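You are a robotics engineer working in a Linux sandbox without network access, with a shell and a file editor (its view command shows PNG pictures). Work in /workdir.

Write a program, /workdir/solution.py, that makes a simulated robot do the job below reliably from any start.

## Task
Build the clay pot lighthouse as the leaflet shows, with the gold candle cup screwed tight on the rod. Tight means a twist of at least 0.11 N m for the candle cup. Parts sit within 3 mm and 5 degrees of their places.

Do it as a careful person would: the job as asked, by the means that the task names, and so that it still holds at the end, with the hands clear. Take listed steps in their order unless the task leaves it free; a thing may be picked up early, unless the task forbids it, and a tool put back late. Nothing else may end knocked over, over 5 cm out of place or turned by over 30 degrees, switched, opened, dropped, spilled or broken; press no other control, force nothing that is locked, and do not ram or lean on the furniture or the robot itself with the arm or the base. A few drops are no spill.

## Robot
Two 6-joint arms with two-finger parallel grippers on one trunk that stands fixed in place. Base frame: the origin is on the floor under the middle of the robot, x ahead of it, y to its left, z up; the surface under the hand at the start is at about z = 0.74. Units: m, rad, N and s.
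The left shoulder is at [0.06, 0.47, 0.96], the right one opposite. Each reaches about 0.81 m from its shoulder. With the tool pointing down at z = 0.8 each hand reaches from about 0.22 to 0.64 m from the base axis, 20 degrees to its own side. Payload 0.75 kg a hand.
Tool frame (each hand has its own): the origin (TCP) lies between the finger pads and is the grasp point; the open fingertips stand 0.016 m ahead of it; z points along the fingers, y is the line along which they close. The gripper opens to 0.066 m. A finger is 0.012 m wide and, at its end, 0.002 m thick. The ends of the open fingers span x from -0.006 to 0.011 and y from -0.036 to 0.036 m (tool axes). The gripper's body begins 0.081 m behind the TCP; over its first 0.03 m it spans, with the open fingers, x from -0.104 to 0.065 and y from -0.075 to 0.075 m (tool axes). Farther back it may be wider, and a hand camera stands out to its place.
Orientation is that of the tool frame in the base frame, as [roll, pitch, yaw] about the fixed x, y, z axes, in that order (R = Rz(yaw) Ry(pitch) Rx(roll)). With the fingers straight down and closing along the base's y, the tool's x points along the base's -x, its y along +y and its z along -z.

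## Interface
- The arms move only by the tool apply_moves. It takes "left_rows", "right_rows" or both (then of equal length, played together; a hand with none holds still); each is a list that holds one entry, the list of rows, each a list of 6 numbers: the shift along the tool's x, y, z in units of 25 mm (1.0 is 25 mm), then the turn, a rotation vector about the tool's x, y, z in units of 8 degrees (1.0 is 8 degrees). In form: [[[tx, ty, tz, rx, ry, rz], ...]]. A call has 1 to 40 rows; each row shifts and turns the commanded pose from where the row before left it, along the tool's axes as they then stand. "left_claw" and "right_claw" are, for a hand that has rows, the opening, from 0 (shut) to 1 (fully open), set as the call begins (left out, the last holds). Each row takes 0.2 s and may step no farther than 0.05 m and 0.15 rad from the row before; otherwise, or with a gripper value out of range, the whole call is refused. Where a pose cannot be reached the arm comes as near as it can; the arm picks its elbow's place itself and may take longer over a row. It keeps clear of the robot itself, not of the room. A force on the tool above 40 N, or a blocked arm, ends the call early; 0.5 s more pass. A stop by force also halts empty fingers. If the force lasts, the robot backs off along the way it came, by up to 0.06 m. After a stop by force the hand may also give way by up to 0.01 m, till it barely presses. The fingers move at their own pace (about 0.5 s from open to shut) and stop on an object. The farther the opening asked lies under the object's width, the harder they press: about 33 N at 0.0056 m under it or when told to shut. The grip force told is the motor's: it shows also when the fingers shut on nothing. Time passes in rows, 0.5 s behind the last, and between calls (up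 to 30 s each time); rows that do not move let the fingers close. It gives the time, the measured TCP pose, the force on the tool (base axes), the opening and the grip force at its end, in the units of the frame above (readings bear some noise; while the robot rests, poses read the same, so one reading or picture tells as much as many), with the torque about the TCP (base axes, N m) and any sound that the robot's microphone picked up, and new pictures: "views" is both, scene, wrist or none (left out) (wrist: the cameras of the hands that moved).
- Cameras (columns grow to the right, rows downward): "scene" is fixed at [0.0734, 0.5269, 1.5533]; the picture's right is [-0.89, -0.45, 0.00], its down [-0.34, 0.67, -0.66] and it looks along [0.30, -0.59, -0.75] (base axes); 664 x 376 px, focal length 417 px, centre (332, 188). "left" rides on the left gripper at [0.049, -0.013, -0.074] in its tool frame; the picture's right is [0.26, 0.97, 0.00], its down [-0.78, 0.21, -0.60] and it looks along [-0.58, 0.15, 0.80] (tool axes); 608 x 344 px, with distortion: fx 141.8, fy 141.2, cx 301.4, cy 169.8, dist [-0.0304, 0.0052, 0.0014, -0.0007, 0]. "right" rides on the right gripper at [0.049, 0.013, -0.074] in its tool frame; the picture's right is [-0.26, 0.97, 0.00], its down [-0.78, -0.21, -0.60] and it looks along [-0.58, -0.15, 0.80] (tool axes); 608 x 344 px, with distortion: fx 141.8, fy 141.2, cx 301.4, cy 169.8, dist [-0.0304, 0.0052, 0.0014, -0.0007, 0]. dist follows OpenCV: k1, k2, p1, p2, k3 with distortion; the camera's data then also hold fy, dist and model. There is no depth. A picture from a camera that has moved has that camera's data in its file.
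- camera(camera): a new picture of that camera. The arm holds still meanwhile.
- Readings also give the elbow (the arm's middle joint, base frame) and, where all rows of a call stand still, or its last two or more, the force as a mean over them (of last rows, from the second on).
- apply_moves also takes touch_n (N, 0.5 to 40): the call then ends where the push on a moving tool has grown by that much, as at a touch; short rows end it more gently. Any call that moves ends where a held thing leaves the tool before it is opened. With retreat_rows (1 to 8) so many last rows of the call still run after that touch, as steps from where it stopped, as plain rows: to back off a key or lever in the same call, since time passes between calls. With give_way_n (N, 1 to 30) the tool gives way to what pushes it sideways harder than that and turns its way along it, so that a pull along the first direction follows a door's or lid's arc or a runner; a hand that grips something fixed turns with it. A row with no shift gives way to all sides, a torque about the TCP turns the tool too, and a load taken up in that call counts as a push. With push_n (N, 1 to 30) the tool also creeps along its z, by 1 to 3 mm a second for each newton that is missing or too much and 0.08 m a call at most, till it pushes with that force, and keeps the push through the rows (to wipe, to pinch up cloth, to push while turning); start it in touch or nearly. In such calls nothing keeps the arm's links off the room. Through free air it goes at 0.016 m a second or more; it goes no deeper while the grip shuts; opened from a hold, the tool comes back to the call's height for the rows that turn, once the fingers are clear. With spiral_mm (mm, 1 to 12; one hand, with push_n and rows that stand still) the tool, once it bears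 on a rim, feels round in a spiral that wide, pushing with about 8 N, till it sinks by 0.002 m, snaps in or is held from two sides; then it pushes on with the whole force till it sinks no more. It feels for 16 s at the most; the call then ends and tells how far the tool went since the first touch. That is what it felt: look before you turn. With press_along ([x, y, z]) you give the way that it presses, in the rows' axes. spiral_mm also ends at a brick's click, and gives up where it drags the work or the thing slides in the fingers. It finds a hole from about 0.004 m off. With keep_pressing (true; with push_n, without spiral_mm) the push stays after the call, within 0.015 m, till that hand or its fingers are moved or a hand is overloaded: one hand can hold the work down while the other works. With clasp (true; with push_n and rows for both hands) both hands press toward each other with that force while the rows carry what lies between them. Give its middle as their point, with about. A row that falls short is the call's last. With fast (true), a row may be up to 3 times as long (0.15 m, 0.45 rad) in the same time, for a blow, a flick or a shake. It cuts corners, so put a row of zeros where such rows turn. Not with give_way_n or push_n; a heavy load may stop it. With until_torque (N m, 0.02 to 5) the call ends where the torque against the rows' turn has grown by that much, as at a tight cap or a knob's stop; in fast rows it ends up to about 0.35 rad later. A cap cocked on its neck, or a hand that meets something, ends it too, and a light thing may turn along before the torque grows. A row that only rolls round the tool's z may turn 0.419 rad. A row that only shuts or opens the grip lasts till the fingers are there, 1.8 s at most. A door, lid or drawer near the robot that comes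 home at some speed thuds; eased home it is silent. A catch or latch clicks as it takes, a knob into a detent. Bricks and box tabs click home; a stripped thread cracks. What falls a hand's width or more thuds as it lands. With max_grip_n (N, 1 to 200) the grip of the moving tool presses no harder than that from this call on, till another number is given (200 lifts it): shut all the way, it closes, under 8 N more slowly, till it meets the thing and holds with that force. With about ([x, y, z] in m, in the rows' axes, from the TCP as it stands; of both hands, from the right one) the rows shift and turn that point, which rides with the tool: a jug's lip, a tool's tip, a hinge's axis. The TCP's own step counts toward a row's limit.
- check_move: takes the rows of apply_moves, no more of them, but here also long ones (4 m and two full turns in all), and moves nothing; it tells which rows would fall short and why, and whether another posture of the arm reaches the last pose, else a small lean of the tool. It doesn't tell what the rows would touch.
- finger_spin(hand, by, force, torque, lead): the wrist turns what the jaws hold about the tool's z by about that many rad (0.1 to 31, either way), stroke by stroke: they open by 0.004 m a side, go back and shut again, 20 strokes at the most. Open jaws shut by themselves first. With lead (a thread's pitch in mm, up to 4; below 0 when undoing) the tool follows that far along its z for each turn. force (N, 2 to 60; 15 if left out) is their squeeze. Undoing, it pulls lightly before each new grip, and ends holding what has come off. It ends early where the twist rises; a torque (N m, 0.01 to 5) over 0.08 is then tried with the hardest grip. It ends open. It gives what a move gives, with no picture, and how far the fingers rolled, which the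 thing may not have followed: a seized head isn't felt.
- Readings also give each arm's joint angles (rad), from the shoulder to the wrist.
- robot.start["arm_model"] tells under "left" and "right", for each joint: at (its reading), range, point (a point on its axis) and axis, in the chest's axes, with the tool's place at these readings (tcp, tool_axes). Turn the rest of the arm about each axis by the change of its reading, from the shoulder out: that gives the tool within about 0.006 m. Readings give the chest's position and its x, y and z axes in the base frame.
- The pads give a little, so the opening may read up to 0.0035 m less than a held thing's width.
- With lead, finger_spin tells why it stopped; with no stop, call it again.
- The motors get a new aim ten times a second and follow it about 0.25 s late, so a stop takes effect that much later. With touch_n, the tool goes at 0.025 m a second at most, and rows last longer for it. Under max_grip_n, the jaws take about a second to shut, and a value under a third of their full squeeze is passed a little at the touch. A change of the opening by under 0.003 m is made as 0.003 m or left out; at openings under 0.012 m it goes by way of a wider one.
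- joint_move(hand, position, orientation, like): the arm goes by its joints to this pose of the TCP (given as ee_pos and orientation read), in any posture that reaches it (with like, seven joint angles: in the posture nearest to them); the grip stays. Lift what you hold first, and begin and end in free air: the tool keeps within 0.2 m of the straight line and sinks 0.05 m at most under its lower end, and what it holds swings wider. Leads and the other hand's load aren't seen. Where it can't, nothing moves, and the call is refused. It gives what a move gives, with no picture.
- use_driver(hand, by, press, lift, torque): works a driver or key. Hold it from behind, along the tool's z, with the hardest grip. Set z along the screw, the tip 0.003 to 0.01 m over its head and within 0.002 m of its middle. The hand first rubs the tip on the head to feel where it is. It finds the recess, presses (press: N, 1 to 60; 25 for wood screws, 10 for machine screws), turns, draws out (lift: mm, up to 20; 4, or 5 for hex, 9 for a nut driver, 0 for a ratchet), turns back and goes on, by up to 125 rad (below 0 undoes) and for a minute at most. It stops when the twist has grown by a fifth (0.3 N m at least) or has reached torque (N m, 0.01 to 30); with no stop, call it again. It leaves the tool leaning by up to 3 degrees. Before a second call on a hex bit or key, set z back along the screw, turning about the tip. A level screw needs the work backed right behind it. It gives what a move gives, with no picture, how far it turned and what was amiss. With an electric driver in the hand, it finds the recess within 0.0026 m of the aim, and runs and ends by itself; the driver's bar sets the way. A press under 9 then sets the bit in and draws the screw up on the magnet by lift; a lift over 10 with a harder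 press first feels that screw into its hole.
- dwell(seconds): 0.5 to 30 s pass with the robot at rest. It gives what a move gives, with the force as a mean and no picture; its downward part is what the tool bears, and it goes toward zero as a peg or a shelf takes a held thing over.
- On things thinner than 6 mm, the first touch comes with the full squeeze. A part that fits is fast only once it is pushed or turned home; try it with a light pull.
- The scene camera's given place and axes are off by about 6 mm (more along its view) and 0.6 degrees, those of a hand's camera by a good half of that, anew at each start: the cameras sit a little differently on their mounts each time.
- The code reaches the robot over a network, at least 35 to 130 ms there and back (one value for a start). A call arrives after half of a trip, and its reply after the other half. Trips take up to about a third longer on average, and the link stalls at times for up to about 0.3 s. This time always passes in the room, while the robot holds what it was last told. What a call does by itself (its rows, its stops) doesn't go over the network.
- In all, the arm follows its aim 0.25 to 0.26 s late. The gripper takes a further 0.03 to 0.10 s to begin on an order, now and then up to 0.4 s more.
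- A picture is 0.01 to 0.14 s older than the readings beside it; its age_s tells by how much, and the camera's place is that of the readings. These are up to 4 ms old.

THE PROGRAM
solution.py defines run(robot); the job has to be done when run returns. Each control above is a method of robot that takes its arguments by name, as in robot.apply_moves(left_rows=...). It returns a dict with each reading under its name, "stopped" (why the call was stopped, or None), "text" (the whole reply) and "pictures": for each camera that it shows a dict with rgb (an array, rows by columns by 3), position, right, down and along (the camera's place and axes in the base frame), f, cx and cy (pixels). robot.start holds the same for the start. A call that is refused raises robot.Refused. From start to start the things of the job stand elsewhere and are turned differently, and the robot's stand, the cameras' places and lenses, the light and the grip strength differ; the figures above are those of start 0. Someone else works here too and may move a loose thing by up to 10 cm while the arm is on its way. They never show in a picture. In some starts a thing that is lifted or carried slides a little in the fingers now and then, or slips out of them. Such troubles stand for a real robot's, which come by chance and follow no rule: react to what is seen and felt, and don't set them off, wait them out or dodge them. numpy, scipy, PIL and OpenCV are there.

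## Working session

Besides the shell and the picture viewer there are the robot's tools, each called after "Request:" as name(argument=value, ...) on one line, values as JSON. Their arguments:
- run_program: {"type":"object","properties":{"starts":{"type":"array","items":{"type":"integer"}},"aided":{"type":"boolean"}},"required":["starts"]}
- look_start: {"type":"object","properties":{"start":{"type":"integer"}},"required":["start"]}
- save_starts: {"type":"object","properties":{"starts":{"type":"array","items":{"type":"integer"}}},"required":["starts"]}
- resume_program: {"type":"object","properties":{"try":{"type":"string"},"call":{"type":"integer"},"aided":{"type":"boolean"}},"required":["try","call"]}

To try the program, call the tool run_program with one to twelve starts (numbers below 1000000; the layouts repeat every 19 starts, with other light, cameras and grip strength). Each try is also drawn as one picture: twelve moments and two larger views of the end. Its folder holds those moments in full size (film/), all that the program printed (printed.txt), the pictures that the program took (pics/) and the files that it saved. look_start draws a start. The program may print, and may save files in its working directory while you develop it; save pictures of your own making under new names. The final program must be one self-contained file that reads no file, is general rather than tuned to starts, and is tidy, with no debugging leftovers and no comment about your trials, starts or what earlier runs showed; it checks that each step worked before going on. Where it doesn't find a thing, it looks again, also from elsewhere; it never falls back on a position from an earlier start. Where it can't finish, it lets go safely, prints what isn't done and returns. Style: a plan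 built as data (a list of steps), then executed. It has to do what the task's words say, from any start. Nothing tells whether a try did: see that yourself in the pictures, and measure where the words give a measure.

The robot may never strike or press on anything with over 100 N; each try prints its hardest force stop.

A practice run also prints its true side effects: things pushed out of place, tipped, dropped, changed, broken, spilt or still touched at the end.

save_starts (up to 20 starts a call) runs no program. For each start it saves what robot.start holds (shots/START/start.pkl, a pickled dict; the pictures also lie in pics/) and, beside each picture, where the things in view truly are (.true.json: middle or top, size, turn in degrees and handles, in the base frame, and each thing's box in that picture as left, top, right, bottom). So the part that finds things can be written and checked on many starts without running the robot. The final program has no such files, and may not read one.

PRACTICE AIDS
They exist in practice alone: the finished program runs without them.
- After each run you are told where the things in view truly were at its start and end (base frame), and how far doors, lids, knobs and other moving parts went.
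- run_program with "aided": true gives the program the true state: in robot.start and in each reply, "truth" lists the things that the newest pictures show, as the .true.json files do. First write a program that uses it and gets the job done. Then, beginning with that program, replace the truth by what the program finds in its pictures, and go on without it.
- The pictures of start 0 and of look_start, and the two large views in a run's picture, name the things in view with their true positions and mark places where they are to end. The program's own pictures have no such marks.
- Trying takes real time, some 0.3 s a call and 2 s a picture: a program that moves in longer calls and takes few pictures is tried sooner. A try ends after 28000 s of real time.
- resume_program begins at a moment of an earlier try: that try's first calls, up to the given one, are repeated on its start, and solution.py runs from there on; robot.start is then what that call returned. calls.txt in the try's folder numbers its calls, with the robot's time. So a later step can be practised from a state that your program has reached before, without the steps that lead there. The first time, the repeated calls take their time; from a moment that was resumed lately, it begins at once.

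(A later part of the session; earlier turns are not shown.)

```bash
cd /workdir && cat src/b_parts.py src/g_room.py src/h_plan.py
```

```text
# ---------------------------------------------------------------- the parts

def circles(rings, count):
    return np.array([r * heading(a) + z * UP for r, z in rings for a in np.arange(count) * 2 * np.pi / count])


class Shape:
    """A solid of revolution, given by its profile (radius, height) in mm. Its plain corners
    show no edge; its posts (radius, from, to) are cylinders that enclose it."""

    def __init__(self, paint, profile, plain=(), posts=None):
        self.paint = paint
        self.profile = np.array(profile, float) * MM
        self.radius, self.height = self.profile.max(0)
        self.posts = np.array(posts) * MM if posts else [(self.radius, 0, self.height)]
        self.hull = circles([(radius, z) for radius, *ends in self.posts for z in ends], 12)
        self.rings = [i for i, (r, _) in enumerate(profile)
                      if r > 0 and i not in plain and profile.index(profile[i]) == i]
        # The corners of the convex body without a thin rod, and the tilts at which it can lie on a side.
        solid = np.array([point for point in profile if point[0] > 3.2], np.float32)
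        corners = cv2.convexHull(solid)[:, 0] * MM
        self.body = circles(corners, 20)
        self.side_tilts = [np.arctan2(dz, dr) for dr, dz in np.roll(corners, -1, 0) - corners if dz > 6 * MM]

    def hides(self, pose, points, eye, skin=0.4 * MM):
        """Which of the lines from the points to the eye run through the surface."""
        far = np.linalg.norm(eye - points, axis=1)[:, None]
        way, start = (eye - points) / far, points - pose.p
        z, dz = (start @ pose.axis)[:, None], (way @ pose.axis)[:, None]
        ss = (start * start).sum(1)[:, None] - z * z
        sw = (start * way).sum(1)[:, None] - z * dz
        ww = 1 - dz * dz
        (r0, z0), (r1, z1) = self.profile[:-1].T, self.profile[1:].T
        flat = abs(z1 - z0) < 1e-5
        t = (z0[flat] - z) / np.where(abs(dz) < 1e-9, 1e-9, dz)
        rr = ss + 2 * t * sw + t * t * ww
        hit = ((t > skin) & (t < far) & ((rr - r0[flat] ** 2) * (rr - r1[flat] ** 2) < 0)).any(1)
        r0, z0, r1, z1 = r0[~flat], z0[~flat], r1[~flat], z1[~flat]
        slope = (r1 - r0) / (z1 - z0)
        r = r0 + slope * (z - z0)
        a, b, c = ww - (slope * dz) ** 2, sw - r * slope * dz, ss - r * r
        a = np.where(abs(a) < 1e-9, 1e-9, a)
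        disc = b * b - a * c
        for sign in (-1, 1):
            t = (sign * np.sqrt(np.maximum(disc, 0)) - b) / a
            h = z + t * dz
            hit |= ((disc > 1e-9 * abs(a)) & (t > skin) & (t < far) & ((h - z0) * (h - z1) < 0)).any(1)
        return hit

    def outline(self, pose, eye, step):
        """Points and tangents of the rings and side lines that show from the eye,
        and for each the side on which it borders the background (0: on neither)."""
        axis, e = pose.axis, eye - pose.p
        ez = e @ axis
        off = max(length(e - ez * axis), 1e-6)
        u = unit(e - ez * axis) if off > 1e-5 else across(axis)[0]
        v = np.cross(axis, u)
        points, tangents = [], []
        for r, z in self.profile[self.rings]:
            n = int(np.clip(2 * np.pi * r / step, 8, 140))
            a = (np.arange(n)[:, None] + 0.5) * 2 * np.pi / n
            points.append(pose.p + z * axis + r * (np.cos(a) * u + np.sin(a) * v))
            tangents.append(np.cos(a) * v - np.sin(a) * u)
        for (r0, z0), (r1, z1) in zip(self.profile[:-1], self.profile[1:]):
            if z1 - z0 < 1.5 * MM:
                continue
            slope = (r1 - r0) / (z1 - z0)
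            c = (r0 + slope * (ez - z0)) / off
            if abs(c) < 0.98:
                n = int(np.clip((z1 - z0) * off / length(e) / step, 1, 50))
                t = (np.arange(n)[:, None] + 0.5) / n
                for sign in (1, -1):
                    out = c * u + sign * np.sqrt(1 - c * c) * v
                    points.append(pose.p + (z0 + t * (z1 - z0)) * axis + (r0 + t * (r1 - r0)) * out)
                    tangents.append(np.tile(unit(axis + slope * out), (n, 1)))
        points, tangents = np.vstack(points), np.vstack(tangents)
        shown = ~self.hides(pose, points, eye)
        points, tangents = points[shown], tangents[shown]
        ray = unit(points - eye)
        side = unit(np.cross(ray, tangents)) * 0.2 * step
        behind = points + 0.2 * ray
        covered = self.hides(pose, np.vstack([behind + side, behind - side]), eye).reshape(2, -1)
        return points, tangents, covered[1].astype(int) - covered[0].astype(int)


def pot(paint, foot, collar, shoulder, top, height):
    return Shape(paint, [(0, 0), (foot, 0), (collar, 11.3), (shoulder, 11.3), (top, height), (4, height),
                         (4, height - 3), (0, height - 3)], plain=(3, 6))


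SHAPES = {
    "base": Shape("white", [(0, 0), (59.3, 0), (57.4, 19), (2.95, 19), (2.95, 161.7), (0, 161.7)], plain=(3,),
                  posts=[(60, 0, 20), (6, 20, 162)]),
    "red": pot("red", 32.4, 32.8, 31.4, 22.7, 56.1),
    "white": pot("white", 28.8, 29.4, 26.7, 19.3, 48),
    "blue": pot("blue", 25.5, 25.9, 23.3, 16, 40.2),
    "saucer": Shape("dark", [(3.5, 0), (29.9, 0), (29.9, 11.7), (28, 11.7), (28, 3), (3.5, 3), (3.5, 0)],
                    plain=(0, 3, 4)),
    "cup": Shape("yellow", [(0, 0), (12, 0), (12, 13), (21.45, 13), (21.45, 23.3), (20.1, 23.3), (20.1, 16.5),
                            (0, 16.5)], plain=(2, 5, 6)),
    "candle": Shape("white", [(0, 0), (18.7, 0), (18.7, 16.8), (2, 16.8), (4, 21.5), (3, 27), (0, 33)],
                    plain=(3, 4, 5), posts=[(19, 0, 17), (4, 17, 33)]),
    "tube": Shape("yellow", [(23.4, 0), (25.45, 0), (25.45, 61.2), (23.4, 61.2), (23.4, 0)], plain=(0, 3)),
    "roof": Shape("dark", [(0, 0), (20, 0), (20, 9.8), (30.2, 9.8), (4.2, 26.2), (8.5, 28.2), (8.5, 38.2), (4.5, 42),
                           (0, 42)], plain=(2, 4, 7), posts=[(30, 0, 14), (20, 14, 21), (9, 21, 42)]),
}


# ---------------------------------------------------------------- keeping clear

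# Balls (x, y, z, radius) that fill a finger, y counted from its pad, and the hand.
FINGER_BALLS = np.array([(-1, 1, 15, 1.5), (7.5, 1, 15, 1.5), (-4, 3, 2, 3), (8, 5, 2, 5), (-9, 6, -14, 5),
                         (10, 9, -14, 8), (-14, 11, -32, 9), (10, 14, -32, 14), (-13, 18, -56, 16),
                         (16, 18, -56, 18)]) * MM
HAND_BALLS = np.array([(x, y, -98, 19) for x in (-14, 14) for y in (-58, -29, 0, 29, 58)]
                      + [(49, 0, -76, 24), (45, 0, -104, 24), (-50, 0, -106, 26), (-80, 0, -106, 28),
                         (0, 0, -128, 38), (0, 0, -164, 36), (0, 0, -200, 42)]) * MM


class Post:
    """An obstacle in the shape of a cylinder."""

    def __init__(self, pose, radius, height):
        self.pose, self.radius, self.height = pose, radius, height

    def distance(self, points):
        local = (points - self.pose.p) @ self.pose.R
        out = np.hypot(local[..., 0], local[..., 1]) - self.radius
        up = abs(local[..., 2] - self.height / 2) - self.height / 2
        return np.hypot(np.maximum(out, 0), np.maximum(up, 0)) + np.minimum(np.maximum(out, up), 0)


class Block:
    """An obstacle bounded by planes, each a point and an outward normal in the block's frame."""

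    def __init__(self, pose, faces):
        points, normals = np.array(faces, float).transpose(1, 0, 2)
        self.normals = unit(normals) @ pose.R.T
        self.offsets = (pose(points) * self.normals).sum(1)

    def distance(self, points):
        return (points @ self.normals.T - self.offsets).max(-1)


def posts_of(thing):
    pose, shape = thing.where(), thing.shape
    return [Post(pose @ upright([0, 0, low]), radius, high - low) for radius, low, high in shape.posts]


class Room:
    """The obstacles that one arm has to keep clear of, with the other arm at the given readings."""

    def __init__(self, world, arm, postures=None, skip=()):
        self.arm, other = arm, world.other(arm)
        board, origin = world.board or upright([0.45, 0, BOARD_TOP]), upright([0, 0, 0])
        (a, b), sides = BOARD_HALF, [((0, 0.21, 0), (0, 1, 0)), ((0, -0.21, 0), (0, -1, 0))]
        self.floor = [Block(origin, [((0, 0, TABLE_TOP), UP)]),
                      Block(board, [((0, 0, 0), UP), ((a, b, 0), (0, 1, 0)), ((-a, -b, 0), (-1, 0, 0)),
                                    ((-a, -b, 0), (0, -1, 0))])]
        self.solids = [Block(origin, [((0.2, 0, 0.835), UP), ((0.2, 0, 0.835), (1, 0, 0))]),
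                       Block(board, [((0.075, 0, 0), (-0.265, 0, 0.193)), ((0, 0, 0.27), UP)] + sides)]
        for thing in world.known():
            if not thing.holder and thing not in skip:
                self.solids += posts_of(thing)
        self.load = [thing for thing in world.held(arm) if thing not in skip]
        self.rivals = [balls_of(other, q, FULL_OPENING, world.held(other))
                       for q in ([other.q] if postures is None else postures)]

    def gaps(self, q, width=FULL_OPENING):
        """The least distances of the arm, with its load, from anything that stands about and from the floor."""
        centres, radii = balls_of(self.arm, q, width, self.load)
        about = [(solid.distance(centres) - radii).min() for solid in self.solids]
        floor = [(solid.distance(centres) - radii).min() for solid in self.floor]
        about += [(cdist(centres, others) - radii[:, None] - sizes).min() - 5 * MM for others, sizes in self.rivals]
        return min(about), min(floor)

    def gap(self, q):
        return min(self.gaps(q, self.arm.width if self.load else FULL_OPENING))

    def route(self, goal, margin=0.025):
        """Readings by which the arm gets to the goal through free air, or None."""
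        arm = self.arm
        nodes = [arm.q, goal]
        for end in (arm.q, goal):
            pose = arm.true_pose(end)
            back = -heading(arm.bearing(pose.p))
            nodes += [arm.solve(pose.shifted(rise * UP + draw * back))
                      for rise, draw in ((0.04, 0), (0.09, 0.02), (0.15, 0.05), (0.02, 0.06), (0.08, 0.1))]
        for pan in np.linspace(arm.sign * arm.q[0], arm.sign * goal[0], 3):
            nodes += [arm.solve(Pose(arm.shoulder * [1, 1, 0] + far * heading(pan) + z * UP, tool_axes(pan, 15 * DEG)))
                      for far in (0.28, 0.38, 0.48) for z in (0.93, 1.02, 1.12)]
        nodes = [q for q in nodes if q is not None]
        slack = [self.gap(q) for q in nodes[:2]]
        nodes = np.array(nodes[:2] + [q for q in nodes[2:] if self.gap(q) > min(margin, min(slack) + 5 * MM)])
        ends = [arm.true_pose(q).p for q in nodes[:2]]

        def free(a, b):
            for q in joint_line(nodes[a], nodes[b], 0.05):
                p = arm.true_pose(q).p
                if self.gap(q) < min(margin, *(g + 0.15 * length(p - e) - 2 * MM for g, e in zip(slack, ends))):
                    return False
            return True

        cost, checked = cdist(nodes * JOINT_PACE, nodes * JOINT_PACE) + 0.1, set()
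        while True:
            total, before = dijkstra(cost, indices=1, return_predecessors=True)
            if not np.isfinite(total[0]):
                return None
            way = [0]
            while way[-1] != 1:
                way.append(before[way[-1]])
            for a, b in zip(way, way[1:]):
                if (a, b) not in checked and not free(a, b):
                    cost[a, b] = cost[b, a] = 0
                    break
                checked.add((a, b))
            else:
                return nodes[way]


def balls_of(arm, q, width, load):
    """Centres and radii of balls that fill the arm and what it holds."""
    tool = arm.true_pose(q)
    elbow, wrist, _ = arm.chain(q)
    finger = FINGER_BALLS + [0, width / 2, 0, 0]
    balls = np.vstack([finger, finger * [1, -1, 1, 1], HAND_BALLS]
                      + [np.c_[thing.pose(thing.shape.hull), np.zeros(len(thing.shape.hull))] for thing in load])
    links = elbow + np.linspace(0, 0.85, 6)[:, None] * (wrist - elbow)
    return np.vstack([tool(balls[:, :3]), links]), np.r_[balls[:, 3], np.full(len(links), 0.045)]


# ---------------------------------------------------------------- choosing grasps and places

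@dataclass
class Grip:
    """How a part is held: the fingertips' height over its foot and its width there, in mm, and the squeeze."""
    tip: float
    width: float
    force: float


GRIPS = {"base": Grip(110, 5.5, 30), "red": Grip(46, 49, 12), "white": Grip(34, 43, 12), "blue": Grip(27, 38.4, 12),
         "saucer": Grip(4.8, 58.6, 12), "cup": Grip(15, 42.3, 12), "candle": Grip(11.5, 37.2, 18),
         "tube": Grip(45, 50.3, 8), "roof": Grip(30, 16.4, 12)}
LEANS = np.array([0, 5, 10, 15, 20, 25, 30, 36]) * DEG
STEEP_LEANS = np.array([-10, 43, 50, 58, 66]) * DEG
PICK_TURNS = np.array([0, 15, -15, 30, -30, 50, -50, 70, -70, 90, -90, 115, -115]) * DEG
ALL_TURNS = np.arange(-180, 180, 12) * DEG
PLACE_TURNS = PICK_TURNS[:7]
RELEASE = 0.016
UPRIGHT_REACH = 0.55


@dataclass
class Way:
    """An arm, its tool's pose in a part's frame, and the azimuth from which it comes."""
    score: float = -np.inf
    arm: Arm = None
    grasp: Pose = None
    azimuth: float = 0.0

    def tool(self, stand):
        return upright(stand.p, stand.axis) @ Pose(np.zeros(3), rot_z(self.azimuth)) @ self.grasp


def grasp_of(thing, lean):
    """The planned grasp, by the middle of the fingertips."""
    R = tool_axes(0, lean)
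    return Pose(GRIPS[thing.name].tip * MM * UP - R @ FINGERTIPS, R)


def grasp_in_hand(thing):
    grasp = thing.pose.inverse()
    return Pose(np.zeros(3), rot_z(np.arctan2(grasp.R[0, 1], grasp.R[1, 1]))) @ grasp


def comfort(room, poses, width):
    """How well an arm does at the worst of these poses, by its room to spare and its joints' range."""
    worst = np.inf
    for pose in poses:
        q = room.arm.solve(pose)
        if q is None:
            return -np.inf
        about, floor = room.gaps(q, width)
        if about < 2.5 * MM or floor < 0.8 * MM:
            return -np.inf
        slack = np.minimum(q - JOINT_LOW, JOINT_HIGH - q).min()
        worst = min(worst, min(about / 0.012, 1) + np.sqrt(min(slack / 0.4, 1)) - 0.25 * abs(q[3]))
    return worst


def best_way(room, grasp, stands, turns, width):
    ways = [Way(0, room.arm, grasp, room.arm.bearing(stands[0].p) + turn) for turn in turns]
    for way, turn in zip(ways, turns):
        way.score = comfort(room, map(way.tool, stands), width) - 0.1 * abs(turn)
    return max(ways, key=lambda way: way.score)


def headroom(thing, pose):
    """How far the hand has to rise from its grasp to be over a thing."""
    return pose(thing.shape.hull)[:, 2].max() - pose([0, 0, GRIPS[thing.name].tip * MM])[2]


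def pick_stands(thing, pose):
    """A thing where it lies and where it is once lifted."""
    return [pose, pose.shifted(max(headroom(thing, pose) + 0.045, 0.07) * UP)]


class Planner:
    """Finds ways to take one thing up and to set it down."""

    def __init__(self, world, thing):
        self.world, self.thing = world, thing
        self.rooms = {arm.name: Room(world, arm, postures=[], skip=[thing]) for arm in world.arms}

    def picks(self, pose):
        tilted = angle(pose.axis, UP) > 25 * DEG
        leans = np.r_[LEANS, STEEP_LEANS] if tilted else LEANS
        ways, stands = [], pick_stands(self.thing, pose)
        for room, lean in itertools.product(self.rooms.values(), leans):
            way = best_way(room, grasp_of(self.thing, lean), stands, ALL_TURNS if tilted else PICK_TURNS, FULL_OPENING)
            way.score -= 0.5 * abs(lean - 15 * DEG)
            ways += [way] * bool(np.isfinite(way.score))
        return ways

    def place(self, arm, grasp, stands):
        width = min(GRIPS[self.thing.name].width * MM + RELEASE, FULL_OPENING)
        return best_way(self.rooms[arm.name], grasp, stands, PLACE_TURNS, width)

    def transfer(self, picks, stands):
        """The best of the picks after which the thing can be taken through these stands, and its score."""
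        best = (-np.inf, None)
        for pick in picks:
            scores = pick.score, self.place(pick.arm, pick.grasp, stands).score
            best = max(best, (0.6 * min(scores) + 0.2 * sum(scores), pick), key=lambda entry: entry[0])
        return best

    def free_spots(self, shunned=()):
        """Spots on the board with room for the thing and a hand, those that both arms reach best first."""
        world, radius = self.world, self.thing.shape.radius
        spots = board_grid(world, radius + 0.02, 0.02)
        room = np.full(len(spots), 0.06)
        for other in world.known():
            if other is not self.thing and not other.holder:
                need = 0.09 if other is world.base else other.shape.radius + 0.02
                room = np.minimum(room, distances(spots, other.middle()) - radius - need)
        for p in shunned:
            room = np.minimum(room, distances(spots, p) - radius - 0.1)
        reach = np.max([distances(spots, arm.shoulder) for arm in world.arms], 0)
        order = [i for i in np.argsort(reach - 2 * room) if room[i] > 0]
        kept = []
        for i in order:
            if all(length(spots[i] - spot) > 0.035 for spot in kept):
                kept.append(spots[i])
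        return kept

    def relay(self, picks, stands=None, shunned=()):
        """A pick and a spot to set the thing down on, from which it can be taken on through the stands."""
        best = (-np.inf, None, None)
        for spot in self.free_spots(shunned):
            onward = self.transfer(self.picks(upright(spot)), stands)[0] if stands else np.inf
            if onward > best[0]:
                score, pick = self.transfer(picks, pick_stands(self.thing, upright(spot)))
                best = max(best, (min(score, onward), pick, spot), key=lambda entry: entry[0])
            if best[0] > 1.5:
                break
        return best


def board_grid(world, margin, step):
    """Points on the free stretch of the board, that far from its edges, the leaflet and the robot's stand."""
    xs = np.arange(margin - BOARD_HALF[0], LEAFLET_FOOT - margin, step)
    ys = np.arange(margin - BOARD_HALF[1], BOARD_HALF[1] - margin, step)
    points = world.board(np.array([(x, y, 0) for x in xs for y in ys]))
    return points[points[:, 0] > 0.225 + margin]


def crowding(world, sites):
    """For each loose part, by how much it lies too near these sites of the base or the straight way there."""
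    start, lacks = world.base.where().p, {}
    ways = (sites - start) * [1, 1, 0]
    for thing in world.known():
        if thing not in world.tower() and not thing.holder:
            p, need = thing.middle(), thing.shape.radius + 0.078
            share = np.clip(ways @ (p - start) / (distances(sites, start) ** 2 + 1e-9), 0, 1)
            passing = distances(start + share[..., None] * ways, p)
            blocks = passing < min(need - 0.008, distances(start, p) - 2 * MM)
            lacks[thing] = need - np.where(blocks, passing, distances(sites, p))
    return lacks


def choose_site(world):
    """A place near the base's own at which a hand reaches the rod's top from straight above."""
    sites = board_grid(world, 0.072, 0.008)
    reach = np.array([distances(sites, arm.shoulder) for arm in world.arms])
    cost = (14 * distances(sites, world.base.where().p) + 30 * np.maximum(reach.min(0) - 0.515, 0)
            + 15 * np.maximum(reach.max(0) - 0.61, 0))
    for lack in crowding(world, sites).values():
        cost += 1.0 * (lack > -3 * MM) + 15 * np.clip(lack + 0.03, 0, 0.03)
    return sites[np.argmin(cost + 100 * (reach.min(0) > UPRIGHT_REACH - 0.012))]


def lookout(world, arm, target, postures, overlook):
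    """Readings at which a hand's camera sees a point from the side, clear of the other arm's postures."""
    room, ahead = Room(world, arm, postures), np.array([-np.sin(44 * DEG), 0, np.cos(44 * DEG)])
    choices = itertools.product((0.19, 0.21, 0.235, 0.26, 0.3), (42, 35, 28, 20, 12), PLACE_TURNS[:5])
    for far, lean, turn in sorted(choices, key=lambda c: c[0] + 0.0015 * abs(46 - overlook - c[1]) + 0.04 * abs(c[2])):
        R = tool_axes(arm.bearing(target) + turn, lean * DEG)
        q = arm.solve(Pose(target - R @ (arm.mount.p * [1, 0, 1] + far * ahead), R))
        if q is not None and room.gap(q) > 0.025:
            return q
    raise Halt("there is no place to watch from")
```

```bash
cd /workdir && cat src/a_geom.py src/c_arm.py src/f_move.py
```

```text
"""Builds the clay pot lighthouse with two arms and their hand cameras."""
import contextlib
import itertools
from collections import Counter
from dataclasses import dataclass

import cv2
import numpy as np
from scipy.sparse.csgraph import dijkstra
from scipy.spatial.distance import cdist
from scipy.spatial.transform import Rotation

MM = 1e-3
DEG = np.pi / 180
UP = np.array([0.0, 0.0, 1.0])


# ---------------------------------------------------------------- geometry

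def unit(v):
    return v / np.maximum(np.linalg.norm(v, axis=-1, keepdims=True), 1e-12)


def length(v):
    return float(np.linalg.norm(v))


def distances(points, p):
    """How far points lie from another as seen from above."""
    return np.linalg.norm((points - p)[..., :2], axis=-1)


def rot(w):
    return cv2.Rodrigues(np.asarray(w, float))[0]


def rotvec(R):
    return Rotation.from_matrix(R).as_rotvec()


def rot_y(a):
    c, s = np.cos(a), np.sin(a)
    return np.array([[c, 0, s], [0, 1, 0], [-s, 0, c]])


def rot_z(a):
    c, s = np.cos(a), np.sin(a)
    return np.array([[c, -s, 0], [s, c, 0], [0, 0, 1]])


def skew(v):
    return np.array([[0, -v[2], v[1]], [v[2], 0, -v[0]], [-v[1], v[0], 0]])


def angle(a, b):
    return float(np.arccos(np.clip(unit(a) @ unit(b), -1, 1)))


def swing(a, b):
    """The shortest rotation that turns direction a into direction b."""
    return rot(unit(np.cross(a, b)) * angle(a, b))


def across(axis):
    """Two unit vectors square to the axis and to each other."""
    u = unit(np.cross(axis, [0, 1.0, 0] if abs(axis[1]) < 0.9 else [1.0, 0, 0]))
    return u, np.cross(axis, u)


def heading(azimuth):
    return np.array([np.cos(azimuth), np.sin(azimuth), 0.0])


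def tool_axes(azimuth, lean):
    """Tool pointing down, leaning ahead along the azimuth, its camera trailing."""
    return rot_z(azimuth) @ rot_y(-lean) @ np.diag([-1.0, 1.0, -1.0])


@dataclass
class Pose:
    p: np.ndarray
    R: np.ndarray

    def __call__(self, points):
        return np.asarray(points) @ self.R.T + self.p

    def __matmul__(self, other):
        return Pose(self(other.p), self.R @ other.R)

    def inverse(self):
        return Pose(-self.R.T @ self.p, self.R.T)

    def shifted(self, d):
        return Pose(self.p + d, self.R)

    def nudged(self, twist):
        return Pose(self.p + twist[:3], rot(twist[3:6]) @ self.R)

    def to(self, other):
        """The twist that leads from this pose to the other."""
        return np.r_[other.p - self.p, rotvec(other.R @ self.R.T)]

    @property
    def axis(self):
        return self.R[:, 2]


def upright(p, axis=UP):
    return Pose(np.array(p, float), swing(UP, axis) if axis @ UP > -0.999 else rot_y(np.pi))


def carry_over(lever):
    """Turns a twist about one point into the same twist about a point that lever away."""
    return np.block([[np.eye(3), -skew(lever)], [np.zeros((3, 3)), np.eye(3)]])


# ---------------------------------------------------------------- the arms

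ELBOW_OFFSET, UPPER_ARM, FOREARM, HAND = 0.0596, 0.3, 0.3, 0.2
JOINT_LOW = np.array([-3.0, -1.7, 0.36, -1.6, 0.28, -2.95])
JOINT_HIGH = np.array([3.0, 1.18, 2.95, 1.6, 2.12, 2.95])
JOINT_PACE = np.array([1.5, 1.5, 1.2, 1, 1, 0.8])
FULL_OPENING = 0.066
FINGERTIPS = np.array([2.5, 0, 16]) * MM
# How far the arm may differ from its readings: joint zeros, place and tilt of the
# shoulder, place and tilt of the tool, sag of shoulder, elbow and wrist.
FLAW_SIGMA = np.array([0.02, 0.015, 0.02, 0.05, 0.035, 0.04, 0.004, 0.004, 0.003, 0.006, 0.006,
                       0.001, 0.001, 0.001, 0.004, 0.004, 0.01, 0.01, 0.01])
# Straight edges of a finger: (x, outward from the pad, z) of both ends, in the tool's frame.
FINGER_EDGES = np.array([[(-1.61, 0.14, 15), (-23.91, 6.19, -48)], [(-1.5, 0, 16.17), (7.5, 0, 16.6)],
                         [(8.76, 2.88, 15), (16.52, 18.05, -22)]]) * MM
FINGER_HULLS = [np.array(h) * MM for h in (
    [(-2, 0, 16.5), (8.5, 0, 16.5), (-2, 2.5, 16.5), (8.5, 2.5, 16.5),
     (-27, 6, -56), (26, 6, -56), (-27, 32, -56), (24, 32, -56)],
    [(-27, 6, -52), (-27, 34, -52), (24, 5, -38), (24, 28, -38), (34, 6, -52), (34, 32, -52),
     (34, 6, -60), (34, 34, -60), (-27, 6, -81), (-27, 36, -81), (24, 6, -81), (24, 36, -81)])]
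HAND_HULLS = [np.array(list(itertools.product(*box))) * MM for box in (
    [(-104, 65), (-75, 75), (-81, -125)], [(-40, 60), (-40, 40), (-125, -240)])]


class Halt(Exception):
    """A step cannot go on as it is."""


def read_pose(reply, name):
    return Pose(np.array(reply[name + "_ee_pos"], float),
                Rotation.from_euler("xyz", reply[name + "_orientation"]).as_matrix())


def joint_line(start, end, step):
    n = int(np.max(abs(end - start) * JOINT_PACE) / step) + 1
    return [start + (end - start) * (k + 1) / n for k in range(n)]


class Arm:
    """Kinematics of one arm, as read and as calibrated, and what it was last told."""

    def __init__(self, name, start):
        self.name = name
        self.sign = 1 if name == "right" else -1
        self.shoulder = np.array(start["chest position"]) + start["arm_model"][name]["point"][1]
        self.flaws = np.zeros(len(FLAW_SIGMA))
        self.aim, self.adrift = read_pose(start, name), False
        self.slack = self.burden = 0.0
        self.take(start)
        self.mount = self.aim.inverse() @ camera_pose(start["pictures"][name])

    def take(self, reply):
        self.q = self.inverse(read_pose(reply, self.name))
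        self.joints = list(reply[self.name + "_joint angles"])
        self.width = reply[self.name + "_width"]
        self.twist = reply[self.name + "_moment"][2]

    def command(self):
        return self.inverse(self.aim)

    def lag(self, q, way):
        """By how much each joint trails its command while it goes that way (0: while it is relaxed).
        The shoulder's slack is this arm's own share, its burden what a heavy load adds when raised."""
        upper, fore, hand = np.sin([q[1] + 0.2, q[1] + q[2], q[1] + q[2] + q[4]])
        reach = (upper + fore) / 2 + hand / 6
        shoulder = 0.025 - 0.049 * reach + self.slack + self.burden * (0.7 - 0.3 * way[1])
        droop = np.array([0, shoulder, 0, 0, -0.02 * hand, 0])
        friction = np.array([0.003, 0.013 + 0.009 * reach, 0.011, 0.004, 0.005, 0.004])
        return droop + way * friction

    def chain(self, q):
        """Elbow, wrist and tool as the motors tell them."""
        R = rot_z(self.sign * q[0]) @ rot_y(q[1])
        elbow = self.shoulder + R @ [ELBOW_OFFSET, 0, UPPER_ARM]
        R = R @ rot_y(q[2])
        wrist = elbow + FOREARM * R[:, 2]
        R = R @ rot_z(self.sign * q[3]) @ rot_y(q[4]) @ rot_z(self.sign * q[5])
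        return elbow, wrist, Pose(wrist + HAND * R[:, 2], R)

    def forward(self, q):
        return self.chain(q)[2]

    def inverse(self, pose):
        """Joint angles for a pose as read; beyond reach, those of the stretched arm."""
        w = pose.p - HAND * pose.axis - self.shoulder
        upper, kink = np.hypot(ELBOW_OFFSET, UPPER_ARM), np.arctan2(ELBOW_OFFSET, UPPER_ARM)
        bend = np.arccos(np.clip((w @ w - upper ** 2 - FOREARM ** 2) / (2 * upper * FOREARM), -1, 1))
        pan = np.arctan2(w[1], w[0])
        lift = (np.arctan2(np.hypot(w[0], w[1]), w[2]) - kink
                - np.arctan2(FOREARM * np.sin(bend), upper + FOREARM * np.cos(bend)))
        M = (rot_z(pan) @ rot_y(lift + bend + kink)).T @ pose.R
        return np.array([self.sign * pan, lift, bend + kink, self.sign * np.arctan2(M[1, 2], M[0, 2]),
                         np.arccos(np.clip(M[2, 2], -1, 1)), self.sign * np.arctan2(M[2, 1], -M[2, 0])])

    def true_pose(self, q=None, flaws=None):
        """Where the tool is at these readings, by the calibration."""
        q = self.q if q is None else q
        f = self.flaws if flaws is None else flaws
        fore = q[1] + q[2]
        sag = f[16:19] * np.sin([q[1], fore, fore + q[4]])
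        tool = self.forward(q + f[:6] + [0, sag[0], sag[1], 0, sag[2], 0])
        tilt = rot([f[9], f[10], 0])
        stand = Pose(self.shoulder + f[6:9] - tilt @ self.shoulder, tilt)
        return stand @ tool @ Pose(f[11:14], rot([f[14], f[15], 0]))

    def flange(self):
        """The tool's frame about whose z the wrist truly rolls."""
        return self.true_pose(flaws=np.r_[self.flaws[:11], np.zeros(5), self.flaws[16:]])

    def point_jacobian(self, point):
        """How the joints move a point of the room that rides with the hand."""
        local = self.true_pose().inverse()(point)
        return np.array([(self.true_pose(self.q + d)(local) - point) / 1e-5 for d in np.eye(6) * 1e-5]).T

    def flaw_jacobian(self, q=None):
        here = self.true_pose(q)
        return np.array([here.to(self.true_pose(q, self.flaws + d)) / 1e-5
                         for d in np.eye(len(self.flaws)) * 1e-5]).T

    def solve(self, pose):
        """The readings at which the tool truly has this pose, or None."""
        plain = self.inverse(pose)
        if np.any((plain < JOINT_LOW - 0.16) | (plain > JOINT_HIGH + 0.16)):
            return None
        q = plain - self.flaws[:6]
        for _ in range(4):
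            q = q + plain - self.inverse(self.true_pose(q))
        fits = np.all((q > JOINT_LOW) & (q < JOINT_HIGH))
        return q if fits and length(self.true_pose(q).p - pose.p) < 0.2 * MM else None

    def line(self, goal, step):
        """The readings along the tool's straight way to a pose, or None."""
        start = self.true_pose()
        twist = start.to(goal)
        n = int(max(length(twist[:3]) / step, length(twist[3:]) / (5 * step))) + 1
        path = [self.solve(start.nudged(twist * (k + 1) / n)) for k in range(n)]
        return None if any(q is None for q in path) else path

    def bearing(self, p):
        return float(np.arctan2(p[1] - self.shoulder[1], p[0] - self.shoulder[0]))

    def finger_hulls(self, width=None):
        half = [0, (self.width if width is None else width) / 2, 0]
        return [(hull + half) * [1, side, 1] for side in (1, -1) for hull in FINGER_HULLS]

    def body_hulls(self):
        """Corners of boxes around the hand and the links, in the base frame."""
        elbow, wrist, _ = self.chain(self.q)
        cube = np.array(list(itertools.product((-0.04, 0.04), repeat=3)))
        links = [np.vstack([a + cube, b + cube]) for a, b in ((self.shoulder, elbow), (elbow, wrist))]
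        return [self.true_pose()(hull) for hull in HAND_HULLS] + links


# ---------------------------------------------------------------- moving

STILL, SHOULDER = np.zeros(6), np.eye(6)[1]


class Driver:
    """Sends the arms along paths, making up for the friction in their joints."""

    def __init__(self, robot):
        self.robot = robot
        self.arms = [Arm(name, robot.start) for name in ("left", "right")]

    def call(self, control, **arguments):
        try:
            reply = getattr(self.robot, control)(**arguments)
        except self.robot.Refused as refusal:
            raise Halt(f"the robot refuses: {refusal}") from refusal
        for arm in self.arms:
            arm.take(reply)
        return reply

    def play(self, arm, commands, claw=None, **options):
        """Plays joint commands as rows. Halts if they don't run to their end."""
        if claw is not None:
            options[arm.name + "_claw"] = float(np.clip(claw / FULL_OPENING, 0, 1))
        rows, at = [], arm.aim
        for pose in map(arm.forward, commands):
            step = at.inverse() @ pose
            n = int(max(length(step.p) / 0.048, length(rotvec(step.R)) / 0.145)) + 1
            for k in range(n):
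                step = at.inverse() @ at.nudged(at.to(pose) / (n - k))
                shift, turn = np.round(step.p, 4), np.round(rotvec(step.R), 4)
                at = at @ Pose(shift, rot(turn))
                rows.append(([float(v) for v in (*(shift / 0.025), *(turn / (8 * DEG)))], at))
        for first in range(0, len(rows), 40):
            part = rows[first:first + 40]
            reply = self.call("apply_moves", **{arm.name + "_rows": [[row for row, _ in part]]}, **options)
            trouble = reply["stopped"] or next((key for key in reply if "out of reach" in key), None)
            if trouble:
                arm.aim, arm.adrift = arm.forward(arm.q), True
                raise Halt(trouble)
            arm.aim = part[-1][1]

    def anchor(self, arm, command=None):
        """Sets an arm's command outright, as rows only shift it; by default to one that leaves it relaxed."""
        aim = arm.forward(arm.q + arm.lag(arm.q, STILL) if command is None else command)
        with contextlib.suppress(Halt):
            self.call("joint_move", hand=arm.name, position=aim.p.tolist(), like=arm.joints,
                      orientation=Rotation.from_matrix(aim.R).as_euler("xyz").tolist())
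            arm.aim, arm.adrift = aim, False

    def follow(self, arm, path, **options):
        """Leads the joints through a list of readings, each command ahead by the joint's lag."""
        commands, before = [], arm.q
        lead = arm.command() - arm.q
        for q in path:
            going = abs(q - before) > 0.4e-3
            lead = np.where(going, arm.lag(q, np.sign(q - before)), lead)
            if not commands:
                commands.append(before + lead)
            before = np.where(going, q, before)
            commands.append(q + lead)
        self.play(arm, commands, **options)

    def glide(self, arm, goal, step=0.01, **options):
        """Takes the tool to a pose on the straight way."""
        path = arm.line(goal, step)
        if path is None:
            raise Halt("a pose is out of reach")
        self.follow(arm, path, **options)

    def sweep(self, arm, corners, speed, **options):
        """Goes through a list of readings on straight ways in joint space, easing to a stop."""
        path = [corners[0]] + [q for a, b in zip(corners, corners[1:]) for q in joint_line(a, b, speed)]
        ease = [path[-2] + share * (path[-1] - path[-2]) for share in (0.6, 0.88, 1)]
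        self.follow(arm, path[1:-1] + ease, **options)
        self.anchor(arm, arm.command())
        way = corners[-1] - corners[-2]
        if abs(way[1]) > 0.03 and not arm.burden:
            arm.slack += 0.3 * np.clip((arm.command() - arm.q - arm.lag(arm.q, np.sign(way)))[1], -0.01, 0.01)

    def trim(self, arm, point, goal, sideways, upways):
        """Brings a point that rides with the hand to a goal: its height by the shoulder, the rest by
        the wrist. As the joints stick and slip, each try is content with a little less."""
        local, start = arm.true_pose().inverse()(point), arm.q
        for tries in range(8):
            point = arm.true_pose()(local)
            error = goal - point
            joints = [3, 4, 1] if abs(error[2]) > upways else [3, 4]
            if len(joints) == 2 and length(error[:2]) < sideways + tries * 0.06 * MM:
                return
            step = np.zeros(6)
            step[joints] = np.linalg.solve(arm.point_jacobian(point)[:len(joints), joints], error[:len(joints)])
            command = arm.q + step + arm.lag(arm.q, np.sign(step) * [0, 0.8, 0, 1, 1, 0])
            command[[0, 2, 5]] = start[[0, 2, 5]]
            if step[1] * (arm.command() + step - command)[1] > 0:
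                command[1] = arm.command()[1] + step[1]
            self.play(arm, [command])

    def dip(self, arm, point, height, free):
        """Lowers the hand by its shoulder alone till a point is under a height. Tells whether it got there.
        While the point is above the free height it can meet nothing, so what holds it back there is friction."""
        rate = -arm.point_jacobian(point())[2, 1]
        usual = lag = arm.lag(arm.q, np.ones(6))[1]
        command = arm.command()
        command[1] = max(command[1], arm.q[1] + lag)
        while point()[2] > height:
            lead = command[1] - arm.q[1]
            if point()[2] > free:
                lag = np.clip(lead, lag, usual + 0.025)
            if (lead - lag) * rate > 7 * MM:
                return False
            step = np.clip(point()[2] - height + 1 * MM, 2 * MM, 4 * MM) / rate
            start, command = command, command + SHOULDER * step
            self.play(arm, np.linspace(start, command, 3))
        return True

    def relax(self, arm):
        """Sets the commands to the middle of the joints' friction, so that nothing creeps or presses."""
        self.play(arm, [arm.q + arm.lag(arm.q, STILL)])

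    def roll(self, arm, to):
        """Turns the wrist alone, to an angle that grows clockwise."""
        start = arm.command()
        end = np.r_[start[:5], arm.sign * to]
        self.play(arm, np.linspace(start, end, int(abs(end[5] - start[5]) / 0.14) + 2)[1:])

    def claw(self, arm, width, **options):
        self.play(arm, [arm.command()] * 5, claw=width, **options)

    def pictures(self, arms):
        """New pictures of these hands' cameras, taken at rest."""
        still = {arm.name + "_rows": [[[0.0] * 6]] for arm in arms}
        return self.call("apply_moves", views="wrist", **still)["pictures"]
```

```bash
cd /workdir && cat dev/x_common.py tmp/opt.py dev/x_dev.py dev/x_drop.py; cat dev/t_odd.py dev/mkodd.py dev/sh.sh dev/ed.py; ls; ls runs 2>/dev/null | tail -5
```

```text
# ======== development helpers
import pickle, time
np.set_printoptions(precision=3,suppress=True,linewidth=220)
SHORT={'lighthouse base':'base','large red pot':'red','medium white pot':'white','small blue pot':'blue','gallery saucer':'saucer','battery candle':'candle','lantern tube':'tube','lighthouse roof':'roof','candle cup':'cup','lighthouse project board':'board','lighthouse leaflet':'leaf'}
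class Spy:
    def __init__(s,robot):
        s.r=robot;s.start=robot.start;s.Refused=robot.Refused;s.log=[('start',{},robot.start)];s.T={};s.note(robot.start);s.f=open('stream.pkl','wb')
    def note(s,r):
        for t in r.get('truth',[]) or []:
            if t['name'] in SHORT: s.T[SHORT[t['name']]]=t
    def __getattr__(s,k):
        def f(**kw):
            r=getattr(s.r,k)(**kw);pickle.dump((k,kw,dict(r)),s.f);s.log.append((k,None,{'clock':r['clock']}));s.note(r)
            x={a:b for a,b in r.items() if not any(w in a for w in('_ee_pos','orientation','contact_force','moment','width','grasp_force','joint','elbow','chest','truth','pictures','text','clock','mean force','taken','stops so far','allow a turn')) and b}
            if x: print('   #',len(s.log)-1,k,x)
            return r
        return f
    def save(s):
        import os
        s.f.close();f=open('stream.pkl','rb');pickle.dump(s.log[:1]+[pickle.load(f) for _ in s.log[1:]],open('log.pkl','wb'));os.remove('stream.pkl')
def overlay(world,view,k=3,names=None):
    im=cv2.resize(view.raw[:,:,::-1].astype('u1'),None,fx=k,fy=k,interpolation=cv2.INTER_CUBIC)
    cs,_=cv2.findContours(cv2.resize(view.mask,None,fx=k,fy=k,interpolation=cv2.INTER_NEAREST),cv2.RETR_LIST,cv2.CHAIN_APPROX_SIMPLE);cv2.drawContours(im,cs,-1,(255,255,0),1)
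    for t in world.known():
        if names and t.name not in names: continue
        if angle(t.middle()-view.pose.p,view.pose.axis)>75*DEG: continue
        P,T,S=visible_outline(view,t.shape,world.seen_pose(view,t),world.blockers(view,t))
        for p,s in zip((view.project(P)+.5)*k-.5,S): cv2.circle(im,(int(round(p[0])),int(round(p[1]))),1 if k>2 else 0,(255,0,255) if s else (0,255,0),-1)
    return im
ATTEMPTS=3
DROPS="saucer cup candle tube roof".split()


# ======== development wrapper
import base64, zlib, traceback, sys, builtins
_LOG=[]
def print(*a,**k):
    t=' '.join(map(str,a));_LOG.append(t)
    if t.startswith(('!!','Not done','The light','Trace')) and 'tool @' not in t: builtins.print(t)
_Builder=Builder
def short(v): return '['+' '.join('%.1f'%x for x in v)+']'
class DevBuilder(_Builder):
    rec=[]
    def n(s): return len(s.driver.robot.log)-1
    def look(s,arms,things=None):
        global track
        notes=[];real=track
        def spy(w,v,t,sh):
            sg=[];acc=w.accept
            def a2(v,t,g):
                ok=acc(v,t,g);sg.append(('+' if ok else '-')+('%.2f'%g.support if g else ''));return ok
            w.accept=a2
            try: r=real(w,v,t,sh)
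            finally: del w.accept
            if sg: notes.append(f'{v.arm.name[0]}:{t.name[:3]}'+''.join(sg))
            return r
        track=spy
        try: seen=_Builder.look(s,arms,things)
        finally: track=real
        W=s.world;T=s.driver.robot.T
        print(f'   look {s.n()} {sys._getframe(1).f_code.co_name}',' '.join(notes))
        for t in W.known():
            if t.holder and t.name in T:
                d=(t.middle()-W.base.middle())*1e3 if W.base.pose else np.zeros(3);tr=(np.array(T[t.name]['centre'])-T['base']['centre'])*1e3
                print(f'      {t.name} vs base est {short(d)} true {short(tr)} tilt {angle(t.where().axis,UP)/DEG:.1f}/{T[t.name]["tilt"]} inhand {short(t.pose.p*1e3)} {short(t.pose.axis*57.3)} w {t.holder.width}')
        for name,v in s.views.items():
            s.rec.append((s.n(),name,'',(v.pose.p,v.pose.R),{t.name:(W.seen_pose(v,t).p,t.where().R) for t in W.known()},np.packbits(v.mask)))
        return seen
    def pick(s,t,way):
        print(f'  pick {t.name} {way.arm.name} lean {angle(way.grasp.axis,-UP)/DEG:.0f} turn {(way.azimuth-way.arm.bearing(t.pose.p))/DEG:.0f} score {way.score:.2f} @{s.n()}');return _Builder.pick(s,t,way)
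    def set_down(s,t,spot):
        print(f'  set_down {t.name} {spot} @{s.n()}');return _Builder.set_down(s,t,spot)
    def __init__(s,robot):
        _Builder.__init__(s,robot);D=s.driver;dip,trim=D.dip,D.trim
        def dip2(arm,point,h,f):
            p0=point();r=dip(arm,point,h,f);print(f'   dip {r} moved {short((point()-p0)*1e3)} left {(point()[2]-h)*1e3:.1f} @{s.n()}');return r
        play=D.play
        def play2(arm,cs,**k):
            play(arm,cs,**k)
            if sys._getframe(1).f_code.co_name=='stroke':
                if arm.twist>.09 and D.robot.T: D.pictures([s.world.other(arm)]);s.line(arm,'t')
                s.tw.append('%.0f'%(arm.twist*100))
        def trim2(arm,point,goal,*a):
            n=s.n();loc=arm.true_pose().inverse()(point);trim(arm,point,goal,*a)
            if s.n()>n: print(f'    trim {s.n()-n}x {short((goal-point)*1e3)} -> {short((goal-arm.true_pose()(loc))*1e3)}')
        D.dip,D.play,D.trim=dip2,play2,trim2
    def line(s,arm,tag):
        T=s.driver.robot.T;W=s.world;cup=s.things['cup']
        print('    turn',tag,'@%d'%s.n(),'q6 %.2f'%(arm.q[5]*arm.sign),'M %.2f'%arm.twist,'w',arm.width,'tip',short((arm.flange()([0,0,.016])-W.base.pose.p)*1e3),'tilt %.1f'%(angle(arm.flange().axis,-UP)/DEG),'est %.1f'%((cup.pose.p-W.base.pose.p)[2]*1e3),
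          *(('| rel',(T['cup']['yaw']-T['base']['yaw'])%360,T['cup']['foot_top_z'][0],'base',T['base']['yaw'],T['base']['centre'][:2],T['base']['tilt']) if T else ()))
    def stroke(s,arm,*a):
        s.tw=[];r=_Builder.stroke(s,arm,*a);print('    twists',' '.join(s.tw));s.line(arm,'end');return r
    def is_seated(s,fit,w):
        t,b=s.things[fit.part],s.world.base;tie=s.world.tie;o=[]
        def note(): o.append(short((t.middle()-b.point(fit.seat*MM+t.shape.height/2))*1e3)+' tilt %.1f'%(angle(t.pose.axis,b.pose.axis)/DEG))
        s.world.tie=lambda *a:(note(),tie(*a));r=_Builder.is_seated(s,fit,w);del s.world.tie;note();T=s.driver.robot.T
        print(f'  seated {r} {t.name} {o[0]} upset {t.upset}',*((short((np.array(T[t.name]['centre'])-T['base']['centre'])*1e3),T[t.name]['tilt']) if t.name in T else ()));return r
    def release(s,t):
        print(f'   release {t.name} foot {(t.point(0)[2]-BOARD_TOP)*1e3:.1f} true',s.driver.robot.T.get(t.name,{}).get('foot_top_z'),f'@{s.n()}');return _Builder.release(s,t)
    def report(s):
        T=s.driver.robot.T
        print('  truth',' '.join(f"{n}{short((np.array(T[n]['centre'])-T['base']['centre'])[:2]*1e3)}z{(T[n]['foot_top_z'][0]-.749)*1e3:.0f}t{T[n]['tilt']}" for n,t in s.things.items() if n in T and t.built),'| err',' '.join(f"{n[:3]}{length(t.middle()-T[n]['centre'])*1e3:.0f}" if t.pose else n+':none' for n,t in s.things.items() if n in T))
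    def dump(s):
        W=s.world;P=lambda p:None if p is None else (p.p,p.R)
        return dict(cov=W.cov,board=P(W.board),arms=[(a.flaws,P(a.mount),P(a.aim),a.slack,a.shoulder) for a in s.arms],things={n:(P(t.pose),t.holder and t.holder.name,t.seat,t.upset) for n,t in s.things.items()},T=s.driver.robot.T,tight=s.tight)
def restore(robot,st):
    start=dict(robot.start);pic=dict(position=[0,0,0],right=[1,0,0],down=[0,1,0],along=[0,0,1])
    start['pictures']={'left':pic,'right':pic};start['arm_model']={n:{'point':[0,a[4]-np.array(start['chest position'])]} for n,a in zip(('left','right'),st['arms'])}
    robot.start=start;b=DevBuilder(robot);W=b.world;P=lambda p:None if p is None else Pose(*p);W.cov=st['cov'];W.board=P(st['board']);robot.T.update(st['T'])
    for a,(f,m,aim,l,_) in zip(b.arms,st['arms']): a.flaws,a.mount,a.aim,a.slack=f,P(m),P(aim),float(np.sum(l))
    for n,(p,h,bu,u) in st['things'].items():
        t=W.things[n];t.pose,t.seat,t.upset=P(p),bu,u;t.holder=next((a for a in b.arms if a.name==h),None)
    b.tight=st['tight'];return b
_run=run
def run(robot):
    spy=Spy(robot);first=0;states={}
    key='%.1f'%robot.start['clock']
    if key in globals().get('STATES',{}):
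        first,st,exp=pickle.loads(zlib.decompress(base64.b64decode(STATES[key])));b=restore(spy,st)
    else: b=DevBuilder(spy);exp=None
    try:
        pickle.dump(b.dump(),open('first.pkl','wb'))
        if exp: return globals()[exp](b)
        global Builder
        Builder=lambda robot:b
        for number,(title,action,*arguments) in enumerate(list(PLAN)):
            def step(b,*a,number=number,title=title,name=action.__name__):
                if number>globals().get('LAST',99): return
                n=b.n();st=pickle.dumps(b.dump());k=len(_LOG);print(f'== {number} {title} @{n} t={spy.log[-1][2]["clock"]}')
                try: getattr(b,name)(*a)
                except Halt as e: print(f'!! {title}: {e} @{b.n()}');states.setdefault(number,(n,st));raise
                except Exception: print(traceback.format_exc());raise
                if b.n()==n: del _LOG[k:]
                else: states.setdefault(number,(n,st));b.report()
            PLAN[number]=(title,step,*arguments)
        _run(spy)
    except Exception: print(traceback.format_exc())
    finally:
        open('dev.txt','w').write('\n'.join(_LOG)+'\n');spy.save();pickle.dump(b.rec,open('views.pkl','wb'));pickle.dump(states,open('states.pkl','wb'))


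# ======== practice only: let each part go once on its way
_travel=DevBuilder.travel
def _drop_travel(s,arm,goal,**k):
    held=s.world.held(arm);s.dropped=getattr(s,'dropped',set())
    if held and held[0].name in DROPS and held[0].name not in s.dropped and sys._getframe(1).f_code.co_name=='mount':
        t=held[0];s.dropped.add(t.name);rng=np.random.default_rng(int(abs(t.pose.p[0])*1e8))
        route=Room(s.world,arm).route(goal)
        if route is not None:
            path=[q for a,b in zip(route,route[1:]) for q in joint_line(a,b,0.07)];n=rng.integers(1,len(path)+1)
            s.driver.follow(arm,path[:n]);z=t.point(0)
            try: s.driver.follow(arm,path[n:n+3] or [arm.q],claw=arm.width+0.008)
            except Halt: pass
            s.driver.pictures(s.arms);s.driver.claw(arm,0)
            T=s.driver.robot.T.get(t.name,{})
            print(f'!! drop {t.name} from {z} at {n}/{len(path)} base {s.world.base.pose.p[:2]} -> {T.get("centre")} tilt {T.get("tilt")}')
            raise Halt('the held thing left the tool')
    return _travel(s,arm,goal,**k)
DevBuilder.travel=_drop_travel
# search benchmark on dropped parts. usage: t_odd.py [filter] [patch]
exec(open('/workdir/dev/load.py').read())
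import sys
S=pickle.load(open('tmp/odd.pkl','rb'));flt=sys.argv[1] if len(sys.argv)>1 else ''
if len(sys.argv)>2: exec(sys.argv[2])
start=pickle.load(open('shots/1/start.pkl','rb'));ims=[];last=None
for run,n,side,name,t,pic,cam,poses,mask,board in S:
    if not eval(flt or '1'): continue
    W=World([Arm(a,start) for a in('left','right')]);W.board=Pose(*board)
    for k,p in poses.items():
        if k!=name:
            W.things[k].pose=Pose(*p)
            if k!='base' and distances(p[0],poses['base'][0])<.01:W.things[k].seat=p[0][2]-poses['base'][0][2]
    th=W.things[name];th.upset=True
    v=View(pic,Pose(*cam));v.mask=np.unpackbits(mask).reshape(v.mask.shape);v.arm=W.arms[0]
    f=search(W,v,th);P=np.array(t['centre'])
    if (run,name)!=last:print(f'\n{run} {name} tilt {t["tilt"]} base {distances(P,W.base.pose.p)*1e3:.0f} z {P[2]}:',end='');last=(run,name)
    def err(p):
        b=p(th.shape.body);return length((b.min(0)+b.max(0))/2-P)*1e3
    print(f' | {n}{side[0]}',*(['%.2f t%.0f e%.0f'%(f[0][0],angle(f[0][1].axis,UP)/DEG,err(f[0][1]))] if f else ['-']),end='')
    c=v.project(P);h=int(.055/v.pixel_size(P));im=cv2.getRectSubPix(v.raw[:,:,::-1].astype('u1'),(2*h,2*h),tuple(c));k=150/(2*h);im=cv2.resize(im,(150,150),interpolation=cv2.INTER_CUBIC)
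    if f:
        for q in ((v.project(visible_outline(v,th.shape,f[0][1],[],5)[0])-c)*k+75):cv2.circle(im,(int(q[0]),int(q[1])),0,(255,0,255),-1)
    cv2.putText(im,f'{run[-2:]} {n}{side[0]} t{t["tilt"]}',(2,12),0,.42,(0,0,255),1);ims.append(im)
ims=ims[:48]
while len(ims)%8:ims.append(ims[0]*0)
cv2.imwrite('tmp/a.png',np.vstack([np.hstack(ims[i:i+8]) for i in range(0,len(ims),8)]))
# collects logged views of dropped parts at rest -> tmp/odd.pkl ; usage: mkodd.py run...
exec(open('/workdir/dev/load.py').read())
import sys,re,glob,os
out=pickle.load(open('tmp/odd.pkl','rb')) if os.path.exists('tmp/odd.pkl') else []
for d in sorted(sum([glob.glob(f'runs/{r}_*') for r in sys.argv[1:]],[])):
    L=pickle.load(open(d+'/log.pkl','rb'));R=pickle.load(open(d+'/views.pkl','rb'));S=pickle.load(open(d+'/states.pkl','rb'))
    board=pickle.loads(S[max(S)][1])['board'];txt=open(d+'/dev.txt').read();T={};Ts=[]
    for k,kw,r in L:
        for t in r.get('truth',[]) or []:
            if t['name'] in SHORT:T[SHORT[t['name']]]=t
        Ts.append(dict(T))
    for m in re.finditer(r'!! drop (\w+) .*?\n.*?@(\d+)',txt):
        name,c0=m[1],int(m[2]);t0=Ts[min(c0+8,len(Ts)-1)][name];P=np.array(t0['centre']);got=[]
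        for n,side,_,cam,poses,mask in R:
            t=Ts[n][name];cam=Pose(*cam)
            if n<=c0 or length(P-t['centre'])>.004 or angle(P-cam.p,cam.axis)>58*DEG or length(P-cam.p)>.4 or 'base' not in poses: continue
            if any(length(cam.p-g)<.04 for g in got) or len(got)>=5: continue
            pic=L[n][2]['pictures'][side];v=View(pic,cam);v.mask=np.unpackbits(mask).reshape(v.mask.shape)
            if not v.clear(v.project(P)): continue
            got.append(cam.p);out.append((d[5:],n,side,name,t,pic,(cam.p,cam.R),poses,mask,board))
    del L
pickle.dump(out,open('tmp/odd.pkl','wb'));print(len(out))
#!/bin/bash
# sh.sh run from-pattern [lines] [exclude]
sed -n "/$2/,\$p" /workdir/runs/$1/dev.txt | grep -v "${4:-zzzz}" | cut -c1-${W:-190} | head -n ${3:-60}
def edit(path,*pairs):
    s=open(path).read()
    for a,b in pairs:
        if isinstance(a,tuple):
            i=s.index(a[0]);j=s.index(a[1],i) if a[1] else len(s);s=s[:i]+b+s[j:]
        else:
            assert s.count(a)==1,(path,a,s.count(a));s=s.replace(a,b)
    open(path,'w').write(s)
__pycache__
dev
montage.py
pics
runs
shots
solution.py
src
start0
tmp
033_start66
033_start68
033_start70
033_start72
033_start75
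```

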